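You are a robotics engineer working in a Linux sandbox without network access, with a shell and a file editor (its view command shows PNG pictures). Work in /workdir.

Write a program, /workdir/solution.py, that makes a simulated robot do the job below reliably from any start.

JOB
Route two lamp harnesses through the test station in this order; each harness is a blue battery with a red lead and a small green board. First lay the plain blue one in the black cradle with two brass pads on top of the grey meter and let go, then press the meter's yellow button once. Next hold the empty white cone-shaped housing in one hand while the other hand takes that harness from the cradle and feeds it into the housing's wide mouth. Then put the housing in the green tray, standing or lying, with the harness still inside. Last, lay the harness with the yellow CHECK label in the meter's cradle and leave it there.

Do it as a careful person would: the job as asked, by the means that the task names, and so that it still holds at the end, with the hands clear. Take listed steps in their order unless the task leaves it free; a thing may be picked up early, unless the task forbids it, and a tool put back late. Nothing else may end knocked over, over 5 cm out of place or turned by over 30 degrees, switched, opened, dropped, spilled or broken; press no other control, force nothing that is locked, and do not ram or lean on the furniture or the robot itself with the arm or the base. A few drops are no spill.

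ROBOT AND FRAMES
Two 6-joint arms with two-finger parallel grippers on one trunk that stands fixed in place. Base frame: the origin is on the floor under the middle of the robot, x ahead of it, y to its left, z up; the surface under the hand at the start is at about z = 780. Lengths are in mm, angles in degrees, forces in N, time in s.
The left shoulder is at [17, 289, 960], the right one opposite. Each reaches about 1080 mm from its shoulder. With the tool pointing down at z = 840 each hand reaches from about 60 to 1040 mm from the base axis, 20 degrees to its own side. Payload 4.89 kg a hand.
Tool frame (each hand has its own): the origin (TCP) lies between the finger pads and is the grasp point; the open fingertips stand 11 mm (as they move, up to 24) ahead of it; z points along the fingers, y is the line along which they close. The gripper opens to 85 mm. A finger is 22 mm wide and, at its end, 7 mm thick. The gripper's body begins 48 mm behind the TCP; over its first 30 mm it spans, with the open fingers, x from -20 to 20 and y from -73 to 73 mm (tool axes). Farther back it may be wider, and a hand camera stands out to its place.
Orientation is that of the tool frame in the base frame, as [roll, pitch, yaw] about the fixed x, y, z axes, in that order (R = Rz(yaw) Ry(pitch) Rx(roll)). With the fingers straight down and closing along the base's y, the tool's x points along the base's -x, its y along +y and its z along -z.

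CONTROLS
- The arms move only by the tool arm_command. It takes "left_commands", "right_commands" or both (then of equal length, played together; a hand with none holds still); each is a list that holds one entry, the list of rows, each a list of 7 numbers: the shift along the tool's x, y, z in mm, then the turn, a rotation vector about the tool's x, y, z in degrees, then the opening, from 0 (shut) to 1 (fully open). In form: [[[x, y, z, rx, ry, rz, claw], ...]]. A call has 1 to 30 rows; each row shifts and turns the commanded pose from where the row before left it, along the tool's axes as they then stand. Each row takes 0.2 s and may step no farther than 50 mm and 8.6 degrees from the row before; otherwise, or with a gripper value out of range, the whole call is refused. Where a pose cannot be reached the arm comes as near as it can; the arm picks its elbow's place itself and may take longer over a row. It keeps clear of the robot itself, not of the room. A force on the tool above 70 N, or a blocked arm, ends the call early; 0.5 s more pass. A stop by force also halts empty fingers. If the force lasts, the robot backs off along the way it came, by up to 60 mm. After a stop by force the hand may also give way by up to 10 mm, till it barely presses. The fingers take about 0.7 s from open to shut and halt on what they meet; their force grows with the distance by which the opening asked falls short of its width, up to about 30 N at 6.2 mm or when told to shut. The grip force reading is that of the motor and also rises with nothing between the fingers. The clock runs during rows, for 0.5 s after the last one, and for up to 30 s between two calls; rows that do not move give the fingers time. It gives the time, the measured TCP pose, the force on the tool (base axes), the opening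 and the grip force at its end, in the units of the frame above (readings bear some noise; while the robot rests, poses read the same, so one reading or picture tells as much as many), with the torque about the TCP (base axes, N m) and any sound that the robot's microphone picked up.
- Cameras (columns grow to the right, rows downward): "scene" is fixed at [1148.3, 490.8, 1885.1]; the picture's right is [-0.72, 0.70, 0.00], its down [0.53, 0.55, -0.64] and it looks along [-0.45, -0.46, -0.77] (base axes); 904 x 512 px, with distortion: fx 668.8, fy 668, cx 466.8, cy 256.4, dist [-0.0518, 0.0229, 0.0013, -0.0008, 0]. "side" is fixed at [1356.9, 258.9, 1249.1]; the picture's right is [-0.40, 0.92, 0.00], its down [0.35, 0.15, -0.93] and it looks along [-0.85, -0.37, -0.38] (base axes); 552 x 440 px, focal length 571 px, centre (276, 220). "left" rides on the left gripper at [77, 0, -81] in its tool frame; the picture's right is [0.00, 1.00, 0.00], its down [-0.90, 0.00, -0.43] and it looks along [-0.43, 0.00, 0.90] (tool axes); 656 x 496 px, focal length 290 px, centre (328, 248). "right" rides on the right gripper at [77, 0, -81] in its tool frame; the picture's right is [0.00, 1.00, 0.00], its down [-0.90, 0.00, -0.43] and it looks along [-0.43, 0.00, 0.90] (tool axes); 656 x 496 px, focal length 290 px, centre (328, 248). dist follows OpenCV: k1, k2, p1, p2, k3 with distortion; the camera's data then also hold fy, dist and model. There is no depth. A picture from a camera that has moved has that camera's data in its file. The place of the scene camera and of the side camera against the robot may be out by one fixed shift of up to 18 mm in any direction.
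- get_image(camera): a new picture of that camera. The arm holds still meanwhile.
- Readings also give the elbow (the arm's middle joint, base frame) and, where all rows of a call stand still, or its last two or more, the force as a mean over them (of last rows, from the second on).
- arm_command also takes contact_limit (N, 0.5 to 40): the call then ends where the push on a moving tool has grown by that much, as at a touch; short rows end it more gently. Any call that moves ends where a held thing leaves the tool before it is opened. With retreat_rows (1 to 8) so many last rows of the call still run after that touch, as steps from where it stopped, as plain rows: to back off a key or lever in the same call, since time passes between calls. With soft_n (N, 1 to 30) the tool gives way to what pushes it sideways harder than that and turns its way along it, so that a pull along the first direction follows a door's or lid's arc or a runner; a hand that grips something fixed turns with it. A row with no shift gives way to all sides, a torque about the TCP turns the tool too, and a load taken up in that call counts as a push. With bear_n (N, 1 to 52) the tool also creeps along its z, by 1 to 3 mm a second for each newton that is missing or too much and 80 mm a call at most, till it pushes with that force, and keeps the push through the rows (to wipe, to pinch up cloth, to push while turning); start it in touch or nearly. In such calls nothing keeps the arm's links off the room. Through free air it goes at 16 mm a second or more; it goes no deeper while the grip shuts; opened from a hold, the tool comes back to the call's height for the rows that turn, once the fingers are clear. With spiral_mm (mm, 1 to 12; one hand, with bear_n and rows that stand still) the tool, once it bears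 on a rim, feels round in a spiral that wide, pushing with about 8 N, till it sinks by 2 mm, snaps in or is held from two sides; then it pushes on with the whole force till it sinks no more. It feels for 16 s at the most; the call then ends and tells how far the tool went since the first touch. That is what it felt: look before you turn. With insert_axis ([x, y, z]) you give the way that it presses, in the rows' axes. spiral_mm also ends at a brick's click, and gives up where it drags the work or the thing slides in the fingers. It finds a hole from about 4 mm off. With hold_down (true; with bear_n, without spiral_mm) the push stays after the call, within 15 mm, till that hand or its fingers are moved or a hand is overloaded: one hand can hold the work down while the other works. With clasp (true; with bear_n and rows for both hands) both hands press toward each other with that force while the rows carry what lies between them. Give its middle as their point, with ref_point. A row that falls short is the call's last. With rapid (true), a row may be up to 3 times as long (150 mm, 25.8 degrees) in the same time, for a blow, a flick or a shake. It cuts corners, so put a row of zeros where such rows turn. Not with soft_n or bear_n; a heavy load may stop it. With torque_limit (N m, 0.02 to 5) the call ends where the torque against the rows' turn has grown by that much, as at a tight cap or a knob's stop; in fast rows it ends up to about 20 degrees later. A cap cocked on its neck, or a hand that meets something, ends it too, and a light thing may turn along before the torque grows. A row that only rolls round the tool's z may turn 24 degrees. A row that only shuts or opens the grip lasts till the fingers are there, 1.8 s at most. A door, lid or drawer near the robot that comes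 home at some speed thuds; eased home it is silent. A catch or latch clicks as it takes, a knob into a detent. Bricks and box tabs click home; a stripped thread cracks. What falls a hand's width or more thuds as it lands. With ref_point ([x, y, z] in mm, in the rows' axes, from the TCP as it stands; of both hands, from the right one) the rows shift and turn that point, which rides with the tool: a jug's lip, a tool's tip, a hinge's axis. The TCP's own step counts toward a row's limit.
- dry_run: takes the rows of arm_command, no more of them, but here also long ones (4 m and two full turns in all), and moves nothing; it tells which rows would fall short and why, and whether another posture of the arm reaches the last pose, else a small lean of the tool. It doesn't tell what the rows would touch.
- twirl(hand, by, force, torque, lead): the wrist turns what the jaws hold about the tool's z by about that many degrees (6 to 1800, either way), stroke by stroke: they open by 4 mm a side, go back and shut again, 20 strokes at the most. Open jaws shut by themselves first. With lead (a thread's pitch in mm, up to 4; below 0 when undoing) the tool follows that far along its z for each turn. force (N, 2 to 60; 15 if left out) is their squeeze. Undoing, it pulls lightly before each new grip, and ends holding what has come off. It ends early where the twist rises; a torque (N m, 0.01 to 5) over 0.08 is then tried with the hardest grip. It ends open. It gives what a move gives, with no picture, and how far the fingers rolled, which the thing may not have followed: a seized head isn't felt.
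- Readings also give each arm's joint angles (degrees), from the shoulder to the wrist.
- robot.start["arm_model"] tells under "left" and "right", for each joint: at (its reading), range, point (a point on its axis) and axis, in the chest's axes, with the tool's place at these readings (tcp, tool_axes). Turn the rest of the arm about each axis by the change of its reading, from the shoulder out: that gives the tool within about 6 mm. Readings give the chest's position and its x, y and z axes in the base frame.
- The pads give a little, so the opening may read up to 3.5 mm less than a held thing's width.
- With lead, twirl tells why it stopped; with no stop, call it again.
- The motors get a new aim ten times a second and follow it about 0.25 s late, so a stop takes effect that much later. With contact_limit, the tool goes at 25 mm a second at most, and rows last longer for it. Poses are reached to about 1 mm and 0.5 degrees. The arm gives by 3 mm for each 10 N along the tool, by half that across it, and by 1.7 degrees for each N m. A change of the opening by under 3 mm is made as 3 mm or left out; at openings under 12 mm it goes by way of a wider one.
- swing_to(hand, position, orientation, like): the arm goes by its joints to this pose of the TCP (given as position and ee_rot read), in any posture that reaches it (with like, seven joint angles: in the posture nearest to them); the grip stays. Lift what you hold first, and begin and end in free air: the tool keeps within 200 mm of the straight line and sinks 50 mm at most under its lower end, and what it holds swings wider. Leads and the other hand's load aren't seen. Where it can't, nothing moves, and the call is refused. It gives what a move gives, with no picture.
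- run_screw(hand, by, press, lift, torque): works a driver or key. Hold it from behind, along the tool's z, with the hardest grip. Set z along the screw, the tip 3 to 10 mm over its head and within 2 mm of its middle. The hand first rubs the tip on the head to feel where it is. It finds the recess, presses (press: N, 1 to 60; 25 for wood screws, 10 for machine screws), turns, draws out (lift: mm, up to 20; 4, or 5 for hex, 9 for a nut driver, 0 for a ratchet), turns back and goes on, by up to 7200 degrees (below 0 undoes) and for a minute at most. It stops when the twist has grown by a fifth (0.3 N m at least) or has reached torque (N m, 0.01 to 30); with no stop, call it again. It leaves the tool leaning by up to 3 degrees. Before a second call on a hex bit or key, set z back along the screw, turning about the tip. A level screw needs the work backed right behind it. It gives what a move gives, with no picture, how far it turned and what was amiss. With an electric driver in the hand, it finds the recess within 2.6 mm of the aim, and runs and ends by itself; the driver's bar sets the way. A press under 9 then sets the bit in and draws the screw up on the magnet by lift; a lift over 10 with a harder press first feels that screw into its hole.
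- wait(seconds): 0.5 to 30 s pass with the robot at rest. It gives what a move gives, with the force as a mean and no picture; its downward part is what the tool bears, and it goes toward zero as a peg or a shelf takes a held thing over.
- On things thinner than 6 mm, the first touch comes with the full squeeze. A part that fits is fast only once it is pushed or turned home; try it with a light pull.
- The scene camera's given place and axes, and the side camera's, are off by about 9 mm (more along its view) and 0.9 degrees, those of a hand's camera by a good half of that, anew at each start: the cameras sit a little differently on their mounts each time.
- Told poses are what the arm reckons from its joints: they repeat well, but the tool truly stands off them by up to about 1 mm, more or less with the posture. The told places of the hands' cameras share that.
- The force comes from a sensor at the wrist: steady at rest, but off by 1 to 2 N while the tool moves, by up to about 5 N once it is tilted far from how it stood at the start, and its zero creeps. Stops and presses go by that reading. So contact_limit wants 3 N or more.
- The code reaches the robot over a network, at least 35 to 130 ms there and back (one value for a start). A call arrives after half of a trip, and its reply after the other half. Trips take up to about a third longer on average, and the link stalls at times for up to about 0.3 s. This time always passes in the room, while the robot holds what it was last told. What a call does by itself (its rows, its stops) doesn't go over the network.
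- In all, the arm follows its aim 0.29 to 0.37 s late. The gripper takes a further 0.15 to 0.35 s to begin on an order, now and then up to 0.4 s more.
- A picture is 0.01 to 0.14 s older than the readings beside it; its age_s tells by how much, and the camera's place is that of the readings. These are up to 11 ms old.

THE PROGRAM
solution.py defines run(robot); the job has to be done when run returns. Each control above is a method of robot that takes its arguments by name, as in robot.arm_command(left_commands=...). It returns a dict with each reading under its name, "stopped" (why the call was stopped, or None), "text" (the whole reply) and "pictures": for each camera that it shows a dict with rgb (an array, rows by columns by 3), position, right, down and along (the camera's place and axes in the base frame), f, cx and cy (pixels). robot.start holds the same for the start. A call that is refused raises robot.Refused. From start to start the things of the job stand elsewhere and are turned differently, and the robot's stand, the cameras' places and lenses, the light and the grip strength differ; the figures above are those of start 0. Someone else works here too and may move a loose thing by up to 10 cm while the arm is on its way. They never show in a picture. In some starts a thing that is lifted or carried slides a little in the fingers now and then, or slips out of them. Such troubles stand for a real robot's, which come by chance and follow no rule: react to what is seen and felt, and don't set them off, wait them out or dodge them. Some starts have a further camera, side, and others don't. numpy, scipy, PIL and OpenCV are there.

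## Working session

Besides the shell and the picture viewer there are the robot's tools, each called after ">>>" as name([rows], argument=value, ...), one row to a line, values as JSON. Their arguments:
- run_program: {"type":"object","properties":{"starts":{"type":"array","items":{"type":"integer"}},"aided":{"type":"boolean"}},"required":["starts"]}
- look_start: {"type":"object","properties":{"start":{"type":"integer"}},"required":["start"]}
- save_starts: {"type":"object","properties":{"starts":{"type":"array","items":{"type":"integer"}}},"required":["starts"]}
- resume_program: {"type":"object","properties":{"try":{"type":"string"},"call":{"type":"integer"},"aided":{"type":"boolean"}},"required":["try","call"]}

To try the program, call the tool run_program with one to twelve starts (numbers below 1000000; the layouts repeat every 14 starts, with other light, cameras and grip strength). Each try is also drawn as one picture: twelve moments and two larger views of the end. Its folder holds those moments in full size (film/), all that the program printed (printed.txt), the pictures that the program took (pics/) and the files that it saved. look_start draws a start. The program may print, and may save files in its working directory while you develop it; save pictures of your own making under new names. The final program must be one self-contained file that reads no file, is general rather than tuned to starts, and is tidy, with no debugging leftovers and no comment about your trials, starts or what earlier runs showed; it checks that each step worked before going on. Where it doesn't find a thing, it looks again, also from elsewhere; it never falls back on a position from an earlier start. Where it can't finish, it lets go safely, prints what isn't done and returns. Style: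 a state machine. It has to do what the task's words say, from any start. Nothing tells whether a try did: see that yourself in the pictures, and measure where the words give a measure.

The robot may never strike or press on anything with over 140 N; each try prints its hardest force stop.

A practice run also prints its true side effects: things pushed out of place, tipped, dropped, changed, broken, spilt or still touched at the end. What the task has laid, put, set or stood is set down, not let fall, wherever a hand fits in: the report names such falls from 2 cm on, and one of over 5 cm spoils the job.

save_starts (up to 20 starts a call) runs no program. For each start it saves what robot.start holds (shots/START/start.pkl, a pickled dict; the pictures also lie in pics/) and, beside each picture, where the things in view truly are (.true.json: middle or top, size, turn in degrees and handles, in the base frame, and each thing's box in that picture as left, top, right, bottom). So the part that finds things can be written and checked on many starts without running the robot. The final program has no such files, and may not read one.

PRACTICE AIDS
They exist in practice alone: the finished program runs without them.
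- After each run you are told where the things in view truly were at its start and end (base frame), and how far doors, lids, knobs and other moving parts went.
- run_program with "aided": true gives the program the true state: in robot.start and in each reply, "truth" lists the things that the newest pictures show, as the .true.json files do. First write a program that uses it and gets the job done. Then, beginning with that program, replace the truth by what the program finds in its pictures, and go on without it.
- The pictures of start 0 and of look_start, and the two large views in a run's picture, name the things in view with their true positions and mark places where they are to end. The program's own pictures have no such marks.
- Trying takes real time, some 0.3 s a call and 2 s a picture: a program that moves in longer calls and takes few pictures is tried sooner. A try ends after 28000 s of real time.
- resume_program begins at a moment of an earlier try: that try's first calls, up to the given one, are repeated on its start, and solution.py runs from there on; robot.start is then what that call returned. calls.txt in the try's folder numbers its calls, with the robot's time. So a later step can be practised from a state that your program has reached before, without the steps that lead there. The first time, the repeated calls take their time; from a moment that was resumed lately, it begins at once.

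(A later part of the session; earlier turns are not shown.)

```bash
cd /workdir; cat src/e_job.py
```

```text
# ---------------------------------------------------------------- the robot

class Setback(Exception):
    """A step did not work; the state machine takes stock and goes on from there."""


def need(value, lack):
    if not value:
        raise Setback(lack)
    return value


class Rig:
    """The robot's arms and cameras, and what they know of the bench."""

    def __init__(self, robot):
        self.robot, self.bench = robot, Bench()
        self.arms = [Arm(robot.start, hand) for hand in ("left", "right")]
        self.cameras = {}
        self.lost = {}          # where things left the fingers, by name

    def other(self, arm):
        return self.arms[arm is self.arms[0]]

    def send(self, arm, path, **options):
        """Run the path up to its first stop; return the reply.  Notices what leaves either hand."""
        for k in range(0, len(path), 30):
            poses = [arm.pose, *path[k:k + 30]]
            rows = [[*map(float, np.concatenate(a.step_to(b))), arm.claw] for a, b in zip(poses, poses[1:])]
            reply = self.robot.arm_command(**{f"{arm.hand}_commands": [rows]}, **options)
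            for each in self.arms:
                each.read(reply)
            for each in self.arms:
                if each.held and not each.held.gaps[0] < each.gap < each.held.gaps[1]:
                    name, self.lost[each.held.name], each.held = each.held.name, each.pose.point, None
                    raise Setback(f"the {name} slipped from the {each.hand} hand")
            if reply["stopped"]:
                break
        return reply

    def follow(self, arm, path):
        """Run the path through free air and see that the hand arrives."""
        if not path:
            return
        goal = path[-1]
        for _ in range(3):
            stopped = self.send(arm, path)["stopped"]
            need(not stopped, f"the {arm.hand} arm stopped: {stopped}")
            path = arm.pose.line_to(goal)
            if not 1 < arm.pose.strides_to(goal, 2.0, 1.2) < 10:
                break
        if arm.pose.strides_to(goal, 4.0, 3.0) > 1:
            arm.failed.append(goal.raised(-HOVER))
            raise Setback(f"the {arm.hand} arm fell short")

    def move(self, arm, goal, stride=20.0):
        self.follow(arm, arm.pose.line_to(goal, stride))

    def feel(self, arm, goal, limit, stride=1.5):
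        """Move slowly toward the goal; tell whether a touch ended that."""
        path = arm.pose.line_to(goal, stride)
        return bool(path and self.send(arm, path, contact_limit=limit)["stopped"])

    def touch_down(self, arm, goal, leeway):
        """Lower the hand until it touches; tell whether that was no more than `leeway` above the goal."""
        self.move(arm, goal.raised(HOVER))
        self.feel(arm, goal.raised(12), 6.0, 5.0)
        for force in (3.0, 6.0):
            if arm.pose.point[2] < goal.point[2] + 20:
                self.feel(arm, goal.raised(-8), force)
            if arm.pose.point[2] < goal.point[2] + leeway:
                self.send(arm, [arm.pose.raised(0.8)])
                return True
        return False

    def grip(self, arm, gap):
        if arm.claw != gap / OPEN:
            arm.claw = gap / OPEN
            self.send(arm, [arm.pose] * 4)

    def rise(self, arm, height=HOVER):
        """Lift the hand straight up, as far toward that height as the arm reaches."""
        for share in (1.0, 0.6, 0.3):
            if arm.solve(arm.pose.raised(height * share)) is not None:
                return self.move(arm, arm.pose.raised(height * share))
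        return self.move(arm, arm.pose.raised(height))

    def travel(self, arm, goal, shoo=True):
        """Take the hand to a pose above its work; with `shoo` the other arm makes way for it."""
        if arm.pose.strides_to(goal, 2.0, 1.2) < 1:
            return
        other = self.other(arm)
        route = plan_route(arm, self.bench, goal, None if shoo else other.present())
        if not route:
            arm.failed.append(goal.raised(-HOVER))
        path, swept = need(route, f"no way for the {arm.hand} arm")
        swept = np.vstack([swept, swept[-len(arm.present()):] - [0, 0, HOVER, 0]])
        if shoo and gap_between(swept, other.present()) < 45:
            parking = plan_parking(other, self.bench, swept, arm.present())
            self.follow(other, need(parking, f"no way for the {other.hand} arm to make room"))
        self.follow(arm, path)

    def look(self, camera):
        picture = self.robot.get_image(camera=camera)["pictures"][camera]
        if camera not in self.cameras:
            self.cameras[camera] = Camera(picture)
        return View(picture, self.cameras[camera], np.vstack([arm.present() for arm in self.arms]))

    def calibrate(self, arm):
        """Measure how the hand's camera sits, against its open fingers."""
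        for _ in range(3):
            picture = self.look(arm.hand).picture
            if self.cameras[arm.hand].calibrate(picture, arm.pose):
                return
            self.move(arm, arm.pose.shifted(np.array([-30.0, 0.0, 15.0])))

    def observe(self, view, names):
        """Look for these things, near where they were if that is known; return the names of those seen."""
        seen = []
        for name in names:
            near = self.bench[name].centre if name in self.bench else None
            thing = FINDERS[name](view, self.bench, near)
            if thing:
                self.bench[name] = thing
                self.lost.pop(name, None)
                seen.append(name)
        return seen

    def update(self, view):
        """Bring the places of the loose things up to date; return the names of those seen."""
        return self.observe(view, [name for name in LOOSE if name in self.bench])

    def look_at(self, arms, point, distance):
        """The view of that point from the first of the arms that can take one, or None."""
        for arm in arms:
            move = plan_look(arm, self.bench, point, distance)
            if move and not arm.held:
                self.grip(arm, OPEN)
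                self.travel(arm, move.pose)
                return self.look(arm.hand)
        return None

    def search(self, name):
        """Look for a thing where it was last, from the scene camera, and all over the bench."""
        last = self.bench.pop(name).centre if name in self.bench else self.lost.get(name)
        places = [(640, 0), (480, -170), (480, 200), (800, -170), (800, 200), (950, 0)]
        for place in [*([] if last is None else [last]), None, *places]:
            if place is None:
                view = self.look("scene")
            else:
                arms = sorted(self.arms, key=lambda arm: np.linalg.norm(arm.pose.point[:2] - place[:2]))
                view = self.look_at(arms, at_height(place, 0), 330)
            if view and self.observe(view, [name]):
                return
        raise Setback(f"the {name} is nowhere to be seen")

    def locate(self, name):
        if name not in self.bench:
            self.search(name)
        return self.bench[name]

    def check_hold(self, arm, *more_views):
        """See how the load sits in the fingers now; return the hand's view."""
        view = self.look(arm.hand)
        arm.held = find_held([view, *more_views], arm.pose, arm.held, arm.gap) or arm.held
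        return view

    def take(self, name, plan):
        """Take a thing with the move that plan(thing) gives; tell whether there was one."""
        for _ in range(5):
            move = plan(self.locate(name))
            if not move:
                return False
            arm = move.arm
            self.grip(arm, OPEN)
            self.travel(arm, move.pose.raised(HOVER))
            if name not in self.update(self.look(arm.hand)):
                self.search(name)
                continue
            thing = self.bench[name]
            pose = Pose.bringing(move.held, thing, move.pose.axes[:, 1])
            if (pose.strides_to(move.pose, 20, 12) < 1
                    and Room(self.bench, [name]).merit(arm, pose, move.gap) > -np.inf):
                self.close_on(arm, thing, move, pose)
                return True
        raise Setback(f"the {name} is not where the hand goes")

    def close_on(self, arm, thing, move, pose):
        if isinstance(thing, Housing):
            self.move(arm, pose.raised(HOVER))
            arrived = not self.feel(arm, pose, 4.0, 3.0)
        else:
            self.grip(arm, move.gap)
            corner = pose.point + pose.axes @ lowest_corner(2 * CELL_RADIUS)
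            arrived = self.touch_down(arm, pose, thing.centre[2] - 2.5 - corner[2])     # to below the axis
        if not arrived:
            arm.failed.append(move.pose)
            raise Setback(f"something is in the way of the fingers at the {thing.name}")
        self.grip(arm, thing.grip)
        need(thing.gaps[0] < arm.gap < thing.gaps[1], f"the fingers missed the {thing.name}")
        off = arm.pose.axes.T @ (pose.point - arm.pose.point) * [1, 0, 1]
        arm.held = replace(thing, centre=move.held.centre + off, axis=move.held.axis)
        del self.bench[thing.name]
        self.rise(arm)

    def put(self, arm, plan, in_tray=False):
        """Set the load down with the move that plan() gives, looking again at it and at where it goes."""
        lack = f"no way to set the {arm.held.name} down"
        move = need(plan(), lack)
        for _ in range(4):
            self.travel(arm, move.pose.raised(HOVER))
            view = self.check_hold(arm)
            self.update(view)
            if in_tray and not shows_tray(view, self.bench["tray"]):
                self.search("tray")
                in_tray = False
            move = need(plan(), lack)
            if arm.pose.strides_to(move.pose.raised(HOVER), 25, 16) < 1:
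                break
        else:
            raise Setback(lack)
        need(self.touch_down(arm, move.pose, 9.0), f"something is under the {arm.held.name}")
        thing, arm.held = arm.pose.carry(arm.held), None
        self.bench[thing.name] = thing
        self.grip(arm, move.gap)
        self.rise(arm)
        self.grip(arm, OPEN)
        view = self.look(arm.hand)
        if not self.observe(view, [thing.name]):
            self.search(thing.name)
        return view


# ---------------------------------------------------------------- the state machine

class State(Enum):
    SURVEY = auto()
    PICK_PLAIN = auto()
    LAY_PLAIN = auto()
    PRESS = auto()
    TAKE_HOUSING = auto()
    PICK_TESTED = auto()
    FEED = auto()
    STOW = auto()
    PICK_SUSPECT = auto()
    LAY_SUSPECT = auto()
    FINISH = auto()
    RECOVER = auto()
    GIVE_UP = auto()
    DONE = auto()


class Job:
    """Each state is the method of its name: it does one step, checks it, and returns the next state."""

    MOST_SETBACKS, MOST_STEPS = 8, 90

    def __init__(self, robot):
        self.rig = Rig(robot)
        self.bench = self.rig.bench
        self.feeder = self.holder = None
        self.tested = self.stowed = False
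        self.setbacks = []      # the states in which something went wrong

    def run(self):
        state = State.SURVEY
        for _ in range(self.MOST_STEPS):
            try:
                state = getattr(self, state.name.lower())()
            except (Setback, self.rig.robot.Refused) as setback:
                print(f"{state.name}: {setback}")
                self.setbacks.append(state)
                state = State.RECOVER if len(self.setbacks) <= self.MOST_SETBACKS else State.GIVE_UP
            if state is State.DONE:
                return
        self.give_up()

    def in_cradle(self, name):
        return name in self.bench and self.bench["meter"].cradle.slack(self.bench[name].corners()[0]) > -2.5

    def due(self):
        """The state that does the first step still undone."""
        if not self.feeder:
            return State.SURVEY
        if not self.tested:
            if self.feeder.held:
                return State.LAY_PLAIN
            return State.PRESS if self.in_cradle("plain") else State.PICK_PLAIN
        if not self.stowed:
            if not self.holder.held:
                return State.TAKE_HOUSING
            if self.bench.filled:
                return State.STOW
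            return State.FEED if self.feeder.held else State.PICK_TESTED
        if any(arm.held for arm in self.rig.arms):
            return State.LAY_SUSPECT
        return State.FINISH if self.in_cradle("suspect") else State.PICK_SUSPECT

    def survey(self):
        rig = self.rig
        rig.observe(rig.look("scene"), FINDERS)
        for arm in rig.arms:
            rig.grip(arm, OPEN)
            rig.calibrate(arm)
            rig.observe(rig.look(arm.hand), FINDERS)
        for name in ("meter", *LOOSE):
            rig.locate(name)
        for distance in (230, 280, 330):
            view = rig.look_at(rig.arms[::-1], self.bench["meter"].body.place((0, 0), METER_HEIGHT), distance)
            if view and "meter" in rig.observe(view, ["meter", "tester", "housing"]):
                break
        else:
            raise Setback("the meter cannot be seen from near")
        for aside in (250, -250):
            view = "tester" not in self.bench and rig.look_at(rig.arms, self.bench["meter"].body.place((0, aside), 0), 360)
            if view:
                rig.observe(view, ["tester"])
        self.feeder = max(rig.arms, key=self.merit_as_feeder)
        self.holder = rig.other(self.feeder)
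        return self.due()

    def merit_as_feeder(self, arm):
        grips = laying_grips(arm, self.bench, self.bench["plain"])
        merit = max((merit for _, merit in grips), default=-np.inf)
        direct = (plan_take(arm, self.bench, self.bench["plain"], grips, ["housing"]),
                  plan_take(self.rig.other(arm), self.bench, self.bench["housing"], rim_grips()))
        return merit - 8 * direct.count(None)

    def pick_plain(self):
        grips = laying_grips(self.feeder, self.bench, self.rig.locate("plain"))
        if not self.rig.take("plain", partial(plan_take, self.feeder, self.bench, grips=grips)):
            if "housing" in self.bench and plan_take(self.feeder, self.bench, self.bench["plain"], grips, ["housing"]):
                return State.TAKE_HOUSING
            self.bring("plain", self.feeder, grips)
        return self.due()

    def lay_plain(self):
        self.lay(self.feeder)
        return self.due()

    def press(self):
        rig, arm = self.rig, self.feeder
        move = need(plan_press(arm, self.bench), "no way to the button")
        rig.grip(arm, OPEN)
        rig.travel(arm, move.pose.raised(HOVER))
        before = self.bench["meter"].button
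        rig.observe(rig.look(arm.hand), ["meter", "plain"])
        need(self.in_cradle("plain"), "the plain harness has left the cradle")
        above = move.pose.shifted(self.bench["meter"].button - before)
        rig.grip(arm, 0)
        rig.move(arm, above.raised(HOVER))
        need(not rig.feel(arm, above, 6.0, 5.0), "something is over the button")
        reply = rig.send(arm, arm.pose.line_to(above.raised(-12), 1.2), contact_limit=8.0)
        self.tested = "click" in reply["text"]
        rig.move(arm, above.raised(HOVER))
        need(self.tested, "the button did not click")
        return self.due()

    def take_housing(self):
        if not self.rig.take("housing", partial(plan_take, self.holder, self.bench, grips=rim_grips())):
            self.bring("housing", self.holder, rim_grips())
        elif self.bench.filled:
            self.check_filled()
        return self.due()

    def pick_tested(self):
        if "plain" not in self.bench and self.check_filled():
            return self.due()
        grips = feeding_grips(self.rig.locate("plain"))
        if not self.rig.take("plain", partial(plan_take, self.feeder, self.bench, grips=grips)):
            self.bring("plain", self.feeder, grips)
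        return self.due()

    def feed(self):
        rig, holder, feeder = self.rig, self.holder, self.feeder
        for arm in (holder, feeder):
            rig.check_hold(arm)
        holding, closing = need(plan_feed(holder, feeder, self.bench), "no place for feeding")
        back = -FEED_BACK * np.cross(closing, UP)
        rig.travel(holder, holding)
        rig.travel(feeder, feeding_pose(feeder.held, holding.carry(holder.held), closing, -12).shifted(back), shoo=False)
        rig.check_hold(feeder, rig.check_hold(holder))
        housing = holder.pose.carry(holder.held)
        above, inside = (feeding_pose(feeder.held, housing, closing, depth) for depth in (-12, FEED_DEPTH))
        rig.move(feeder, above.shifted(back))
        rig.move(feeder, above)
        rig.feel(feeder, inside, 3.0, 2.0)
        if np.linalg.norm(feeder.pose.point - inside.point) > FEED_DEPTH - 20:
            rig.move(feeder, above)
            rig.move(feeder, above.shifted(back))
            raise Setback("the harness does not go into the housing")
        feeder.held, self.bench.filled = None, True
        rig.grip(feeder, 25)
        rig.move(feeder, feeder.pose.shifted(-60 * feeder.pose.axes[:, 2]), 8.0)
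        rig.move(feeder, feeder.pose.shifted(back))
        need(self.check_filled(), "the harness is not in the housing")
        return self.due()

    def stow(self):
        rig = self.rig
        view = rig.put(self.holder, partial(plan_stow, self.holder, self.bench), in_tray=True)
        need(self.bench["tray"].slack(self.bench["housing"].centre) > 15, "the housing is not in the tray")
        if not shows_harness_in(view, self.bench["housing"]):
            view = rig.look_at([self.holder], self.bench["housing"].mouth, 220)
            need(view and rig.observe(view, ["housing"]) and shows_harness_in(view, self.bench["housing"]),
                 "the harness is not to be seen in the housing")
        self.stowed = True
        return self.due()

    def pick_suspect(self):
        grips = {arm: laying_grips(arm, self.bench, self.rig.locate("suspect")) for arm in self.rig.arms}
        if not self.rig.take("suspect", lambda thing: best(plan_take(arm, self.bench, thing, grips[arm]) for arm in grips)):
            self.bring("suspect", self.feeder, grips[self.feeder])
        return self.due()

    def lay_suspect(self):
        self.lay(next(arm for arm in self.rig.arms if arm.held))
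        return self.due()

    def finish(self):
        for arm in self.rig.arms:
            if arm.pose.point[2] < BENCH + 180:
                self.rig.rise(arm, BENCH + 200 - arm.pose.point[2])
        print("The job is done.")
        return State.DONE

    def recover(self):
        """Get the hands up and free; a harness that twice would not go is set aside for a new grip."""
        rig = self.rig
        for arm in rig.arms:
            if not arm.held and arm.claw < 1:
                rig.grip(arm, min(arm.gap + 12, OPEN))
            if arm.pose.point[2] < BENCH + 130 and Room(self.bench, wider=25).clearance(arm.present()) < 30:
                rig.rise(arm)
        if "housing" in rig.lost:
            rig.search("housing")
        if self.setbacks[-2:] in ([state] * 2 for state in (State.LAY_PLAIN, State.FEED, State.LAY_SUSPECT)):
            for arm in rig.arms:
                if isinstance(arm.held, Harness):
                    rig.put(arm, partial(plan_set_down, arm, self.bench, bool))
        return self.due()

    def give_up(self):
        for arm in self.rig.arms:
            for plan in (partial(plan_set_down, arm, self.bench, bool), None):
                try:
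                    if arm.held and plan:
                        self.rig.put(arm, plan)
                    elif arm.held:
                        self.rig.feel(arm, arm.pose.raised(BENCH - arm.pose.point[2]), 5.0, 3.0)
                        arm.held = None
                        self.rig.grip(arm, min(arm.gap + 12, OPEN))
                        self.rig.rise(arm)
                except (Setback, self.rig.robot.Refused) as setback:
                    print(f"GIVE_UP: {setback}")
        steps = {"testing the plain harness": self.tested,
                 "feeding it into the housing": self.bench.filled,
                 "putting the housing in the tray": self.stowed,
                 "laying the CHECK harness in the cradle": self.stowed and self.in_cradle("suspect")}
        print("Not done:", ", ".join(step for step, done in steps.items() if not done) or "clearing the hands")
        return State.DONE

    def lay(self, arm):
        name = arm.held.name
        self.rig.put(arm, lambda: plan_lay(arm, self.bench, arm.held, name == "plain"))
        need(self.in_cradle(name), f"the {name} harness does not lie in the cradle")

    def bring(self, name, taker, grips):
        """Move a thing, with any free hand and grip, to where the taker can take it with its grips."""
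        rig = self.rig

        def plan(thing):
            any_grips = rim_grips() if name == "housing" else moving_grips(thing)
            return best(plan_take(arm, self.bench, thing, any_grips) for arm in rig.arms if not arm.held)

        if not rig.take(name, plan):
            rig.search(name)
            raise Setback(f"the {name} is out of reach")
        arm = next(arm for arm in rig.arms if arm.held and arm.held.name == name)
        rig.put(arm, partial(plan_set_down, arm, self.bench, partial(plan_take, taker, self.bench, grips=grips)))

    def check_filled(self):
        """Look into the held housing; tell whether the harness is there."""
        view = self.rig.check_hold(self.holder)
        self.bench.filled = shows_harness_in(view, self.holder.pose.carry(self.holder.held))
        if not self.bench.filled:
            self.rig.lost.setdefault("plain", self.holder.pose.point)
        return self.bench.filled


def run(robot):
    Job(robot).run()
```

```bash
cd /workdir; cat dev/hook.py; cat dev/mock.py; cat build.sh; sed -n 50,70p src/b_vision.py
```

```text
np.set_printoptions(precision=1, suppress=True, linewidth=200)
_N = [0]
def _wrap(cls, name, after):
    f = getattr(cls, name)
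    def g(*a, **k):
        r = f(*a, **k); after(r, *a, **k); return r
    setattr(cls, name, g)
_LOG = open('log.txt', 'w')
def _p(*a): print(*a, file=_LOG, flush=True)
def _d(t):
    if isinstance(t, Meter): return f'{t.centre[:2]} {t.cradle.yaw:.1f} b{t.button[:2]}'
    if isinstance(t, Box): return f'{t.centre[:2]} {t.yaw:.0f}'
    return f'{t.centre} az{azimuth_of(t.axis):.0f} el{np.degrees(np.arcsin(t.axis[2])):.0f}' + (f' s{t.side:.0f} w{t.spread:.0f}' if isinstance(t, Harness) else '')
_look = Rig.look
def _lk(s, c):
    _p(' look', _N[0] + 1, c); return _look(s, c)
class _Spy:
    def __init__(s, r, rig): s._r, s._rig = r, rig
    def __getattr__(s, k): return getattr(s._r, k)
    def arm_command(s, **k): _N[0] += 1; return s._r.arm_command(**k)
    def get_image(s, **k):
        _N[0] += 1; r = s._r.get_image(**k)
        for t in r.get('truth', []):
            n = {'battery': 'plain', 'suspect battery': 'suspect', 'empty housing': 'housing'}.get(t['name'])
            for a in s._rig.arms:
                if n and a.held and a.held.name == n: _p('      TRUE in hand', n, a.pose.axes.T @ (np.array(t['centre']) - a.pose.point), t.get('yaw'), t.get('tilt'))
            if n == 'plain' and s._rig.bench.filled: _p('      TRUE plain', t['centre'], t.get('tilt'))
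        return r
_ri = Rig.__init__
def _init(s, r): _ri(s, r); s.robot = _Spy(r, s)
Rig.__init__ = _init
Rig.look = _lk
_Q = []
_rk = ranked
def ranked(f, l):
    _Q.append(max([q for _, q in f], default=0)); return _rk(f, l)
_ob = Rig.observe
def _obs(s, v, names):
    _Q.clear(); names = list(names); r = _ob(s, v, names)
    _p('   ', '; '.join(f'{n} {q:.2f} ' + (_d(s.bench[n]) if n in r else '--') for n, q in zip(names, _Q))); return r
Rig.observe = _obs
_fh = find_held
def find_held(v, tool, held, gap):
    r = _fh(v, tool, held, gap)
    if r is None: _p('    held NONE', held.name); return r
    _p('    held', held.name, held.centre, '->', r.centre, f'turn {np.degrees(np.cross(held.axis, r.axis)[1]):.1f} gap {gap}'); return r
_sh = shows_harness_in
def shows_harness_in(v, h):
    _p('    blue in', round(v.unmasked().share("blue", rings(h.mouth, -h.axis, product((0, 15, 30), (4, 10, 16, 22)))), 3)); return _sh(v, h)
_G = [{}]
def _sent(r, s, arm, path, **o):
    _G[0] = r
    if o or r['stopped']: _p('  feel', arm.hand, o, 'at', arm.pose.point, 'goal', path[-1].point, 'F', np.array(r[arm.hand + '_force']), str(r['stopped'])[:60], [l for l in r['text'].splitlines() if 'heard' in l], r['time_s'])
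_wrap(Rig, 'send', _sent)
_wrap(Rig, 'grip', lambda r, s, arm, gap: _p('  grip', arm.hand, gap, arm.gap, _G[0].get(arm.hand + '_grip_force')) if gap < 80 else None)
_wrap(Rig, 'travel', lambda r, s, arm, goal, **k: _p('  at', arm.hand, arm.pose.point, f'az{azimuth_of(goal.axes[:, 2]):.0f} q', np.round(arm.joints)))
_wrap(Camera, 'calibrate', lambda r, s, *a: _p('  cal', r, s.error))
for _s in State:
    if _s is not State.DONE:
        def _mk(n, f):
            def g(s):
                _p(n)
                try: return f(s)
                except Exception as e: _p('!!', repr(e)); raise
            return g
        setattr(Job, _s.name.lower(), _mk(_s.name, getattr(Job, _s.name.lower())))
_st = shows_tray
def shows_tray(v, t):
    _p('    tray there', round(float(v.contrast(t.parts(), ["green"], 15 * v.scale(t.centre), least_seen=0.15)), 2)); return _st(v, t)
import sys,time,pickle; sys.path.insert(0,'dev')
import vt
exec(open('dev/clean.py').read())
class Mock:
    class Refused(Exception): pass
    def __init__(s,n,rng=None):
        s.start=pickle.load(open(f'shots/{n%14}/start.pkl','rb')); T=vt.truth(n%14); s.r=dict(s.start); s.t=0; s.rng=rng; s.calls=0
        s.T={'meter':Meter.at(*T['cradle'][:2],0),'tester':Box(at_height(T['cradle']+[-5,270,0],0),90,TESTER_HALF,70),'tray':Box(at_height(T['tray'],0),T['tray_yaw'],TRAY_HALF,50),
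         'housing':Housing.standing(T['housing'],0),'plain':Harness(at_height(T['plain'],9),heading(0),'plain'),'suspect':Harness(at_height(T['check'],9),heading(0),'suspect',1,38)}
        s.arms={h:Arm(s.start,h) for h in('left','right')}; s.held={}; s.minsep=1e9
    def disturb(s,name):
        for _ in range(200):
            t=s.T[name]; d=heading(s.rng.uniform(0,360))*s.rng.uniform(40,100); y=s.rng.uniform(-YAW,YAW)
            t=replace(t,centre=t.centre+d,**({'yaw':t.yaw+y} if name=='tray' else {'axis':turn(UP,y)@t.axis}))
            b=Bench(s.T); P=np.vstack(t.parts()+(t.corners() if isinstance(t,Harness) else []))
            if Room(b,[name]).distances(np.c_[P,np.zeros(len(P))]).min()>15 and P[:,1].min()>s.T['meter'].centre[1]-330-30*(name=='tray') and (name=='tray' or b.floor_under(t.centre)==0): s.T[name]=t; return
    def arm_command(s,**kw):
        s.calls+=1
        for h,a in s.arms.items():
            if h+'_commands' not in kw: continue
            rows=kw[h+'_commands'][0]; assert 1<=len(rows)<=30
            for r in rows:
                assert np.linalg.norm(r[:3])<50 and np.linalg.norm(r[3:6])<8.6,r
                a.pose=Pose(a.pose.point+a.pose.axes@r[:3],a.pose.axes@turn(r[3:6],1)); s.t+=.2
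                q=a.solve(a.pose)
                if q is None: print('  UNREACH',h,a.pose.point)
                else: a.joints=q
                s.minsep=min(s.minsep,gap_between(*[x.present() for x in s.arms.values()]))
            s.t+=.5; gap=r[6]*85
            if h in s.held and gap>(70 if s.held[h].name=='housing' else 20):
                t=a.pose.carry(s.held.pop(h))
                if not(abs(t.axis[2])>.7 and t.name=='plain'): s.T[t.name]=t
            if (gap==0 or abs(gap-59.5)<.1) and h not in s.held:
                for k in('housing','plain','suspect'):
                    if k in s.T and np.linalg.norm(s.T[k].centre-a.pose.point)<45 and a.gap>20:
                        t=s.T.pop(k); s.held[h]=replace(t,centre=a.pose.axes.T@(t.centre-a.pose.point),axis=a.pose.axes.T@t.axis); break
            a.gap=gap if h not in s.held else 63 if s.held[h].name=='housing' else 18
            s.r.update({h+'_position':a.pose.point,h+'_ee_rot':Rotation.from_matrix(a.pose.axes).as_euler('xyz',degrees=True),h+'_joint angles':np.insert(a.joints,2,0),h+'_finger_gap':a.gap,'text':'click','stopped':None})
        return s.r
Rig.look=lambda s,c:1
Rig.calibrate=lambda s,a:None
Rig.check_hold=lambda s,a,*v:1
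shows_tray=lambda v,t:True
shows_harness_in=lambda v,h:True
def obs(s,view,names):
    out=[n for n in names if n in s.robot.T]
    for n in out: s.bench[n]=s.robot.T[n]
    return out
Rig.observe=obs
LOG=[]
def td(s,arm,goal,leeway):
    s.move(arm,goal); z=goal.axes[:,2]; LOG.append(f"{arm.hand[0]}{azimuth_of(z):.0f}/{np.degrees(np.arccos(-z[2])):.0f}"); return True
Rig.touch_down=td
_t=Rig.travel
def tr(s,arm,goal,shoo=True):
    _t(s,arm,goal,shoo); m=s.robot
    if m.rng is not None and m.victim in m.T and np.linalg.norm((m.T[m.victim].centre-goal.point)[:2])<60: m.disturb(m.victim); m.victim=None
Rig.travel=tr
_c=Rig.close_on
def co(s,arm,thing,move,pose):
    if thing.name=='housing': LOG.append(f"H{arm.hand[0]}{azimuth_of(pose.axes[:,2]):.0f}")
    else: LOG.append(f"[{-(move.held.centre-[-11,0,23.7])@move.held.axis:.0f}]")
    _c(s,arm,thing,move,pose)
Rig.close_on=co
YAW=float(sys.argv[3]) if len(sys.argv)>3 else 30
for n in range(int(sys.argv[1]),int(sys.argv[2])):
    t0=time.time(); m=Mock(n,np.random.default_rng(n) if n>=14 else None); LOG.clear()
    m.victim=LOOSE[(n//14)%4]; vic=m.victim
    import io,contextlib; o=io.StringIO()
    with contextlib.redirect_stdout(o): j=Job(m); j.run()
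    L=o.getvalue().splitlines()
    if n<14 or len(L)>1 or len(LOG)>11: print(n,vic if n>=14 else '',' '.join(LOG),f'sim {m.t:.0f}s calls {m.calls} sep {m.minsep:.0f} cpu {time.time()-t0:.0f}s',L[:3] if len(L)>1 else '',L[-1] if 'done.' not in L[-1] else '')
#!/bin/bash
cd /workdir; cat src/a_head.py src/b_vision.py src/c_arms.py src/d_plan.py src/e_job.py > dev/clean.py
cp dev/clean.py solution.py
for f in "$@"; do cat dev/$f.py >> solution.py; done
python -m py_compile solution.py && wc -l solution.py
                 ((8, y, tip), (-8, y, tip), 6, (0, 0, -1), False),
                 ((-11, y, tip - 4), (-11, y, rear + 3), 8, (1, 0, 0), False),
                 ((9.3, y + 1, tip - 0.8), (9.3, outer - 1, tip - 0.8), 6, (-1, 0, -1), False)]
        marks, sure = [], []
        for (start, end, n, inward, known), mirror in product(edges, ([1, 1, 1], [1, -1, 1])):
            for point in np.linspace(start, end, n):
                marks.append(np.array([point, point + unit(np.subtract(end, start)), point + inward]) * mirror)
                sure.append(known)
        marks, sure = tool.point + np.array(marks) @ tool.axes.T, np.array(sure)
        view = View(picture, self)
        light = np.log(picture["rgb"].mean(2).astype(np.float32) + 10)
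        smooth = {blur: cv2.GaussianBlur(light, (0, 0), blur) for blur in (2.0, 1.0)}

        def match(error, blur):
            view.mount(error)
            on, along, inward = np.moveaxis(view.project(marks), 1, 0)
            normal = (along - on)[:, ::-1] * [1, -1]
            normal *= (blur * np.sign(np.sum(normal * (inward - on), 1)) / np.linalg.norm(normal, axis=1))[:, None]
            step = sample(smooth[blur], on + normal) - sample(smooth[blur], on - normal)
            step = np.where(sure, step, np.abs(step))
            return np.mean(step / (np.abs(step) + 0.4)) - 0.002 * error[3:] @ error[3:]
```

```bash
cd /workdir; nproc; sed -i 's/MOST_SETBACKS, MOST_STEPS = 8, 90/MOST_SETBACKS, MOST_STEPS = 12, 90/' src/e_job.py; ./build.sh hook; time python dev/mock.py 0 14
```

```text
2
1583 solution.py
0  [12] r0/45 r80/45 Hl-80 [-18] r80/45 l-0/19 [12] r0/45 r75/45 sim 127s calls 57 sep 6 cpu 5s  
1  Hl-80 [12] r0/45 r50/45 [-18] r50/45 l75/19 [12] r0/45 r45/45 sim 129s calls 59 sep 6 cpu 4s  
2  [12] r0/45 r50/45 Hl-60 [-18] r50/45 l-45/19 [12] r0/45 r45/45 sim 134s calls 60 sep 6 cpu 4s  
3  Hl-80 [12] r0/45 r80/45 [-18] r80/45 l-0/19 [12] r0/45 r75/45 sim 130s calls 58 sep 6 cpu 5s  
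4  [12] r0/55 r50/55 Hl-70 [-18] r50/45 l90/19 [12] r0/45 r45/45 sim 137s calls 61 sep 6 cpu 4s  
5  [12] l0/45 l-90/45 Hr80 [-18] l-90/45 r-45/19 [12] r0/45 r75/45 sim 125s calls 58 sep 6 cpu 5s  
6  [12] r0/45 r60/45 Hl60 [-18] r60/45 l-0/19 [12] r0/45 r70/45 sim 145s calls 62 sep 6 cpu 5s  
7  [12] r0/45 r90/45 Hl-80 [-18] r90/45 l75/19 [12] r0/45 r75/45 sim 126s calls 57 sep 6 cpu 6s  
8  [12] r0/45 r50/45 Hr40 r60/55 Hl-60 [-18] r50/45 l120/19 [12] r0/45 r45/45 sim 150s calls 69 sep 6 cpu 4s  
9  [12] r0/45 r60/45 Hl-80 [-18] r60/45 l105/19 [12] r0/45 r70/45 sim 127s calls 59 sep 6 cpu 5s  
10  [12] r0/45 r90/45 Hl-90 [-18] r90/45 l-60/19 [12] r0/45 r75/45 sim 128s calls 59 sep 6 cpu 6s  
11  [12] r0/45 r75/45 Hl-60 [-18] r75/45 l30/19 [12] r0/45 r75/45 sim 128s calls 56 sep 6 cpu 5s  
12  [12] r0/45 r50/45 Hl-70 [-18] r50/45 l-15/19 [12] r0/45 r45/45 sim 129s calls 59 sep 6 cpu 4s  
13  [12] r0/45 r50/45 Hl-80 [-18] r50/45 l-0/19 [12] r0/45 r45/45 sim 128s calls 58 sep 6 cpu 4s  
real	1m3.444s
user	1m3.523s
sys	0m0.096s
```

```bash
cd /workdir; (python dev/mock.py 14 70 30 > v/mock30.txt 2>&1 &) ; sleep 1; echo started
```

```text
started
```

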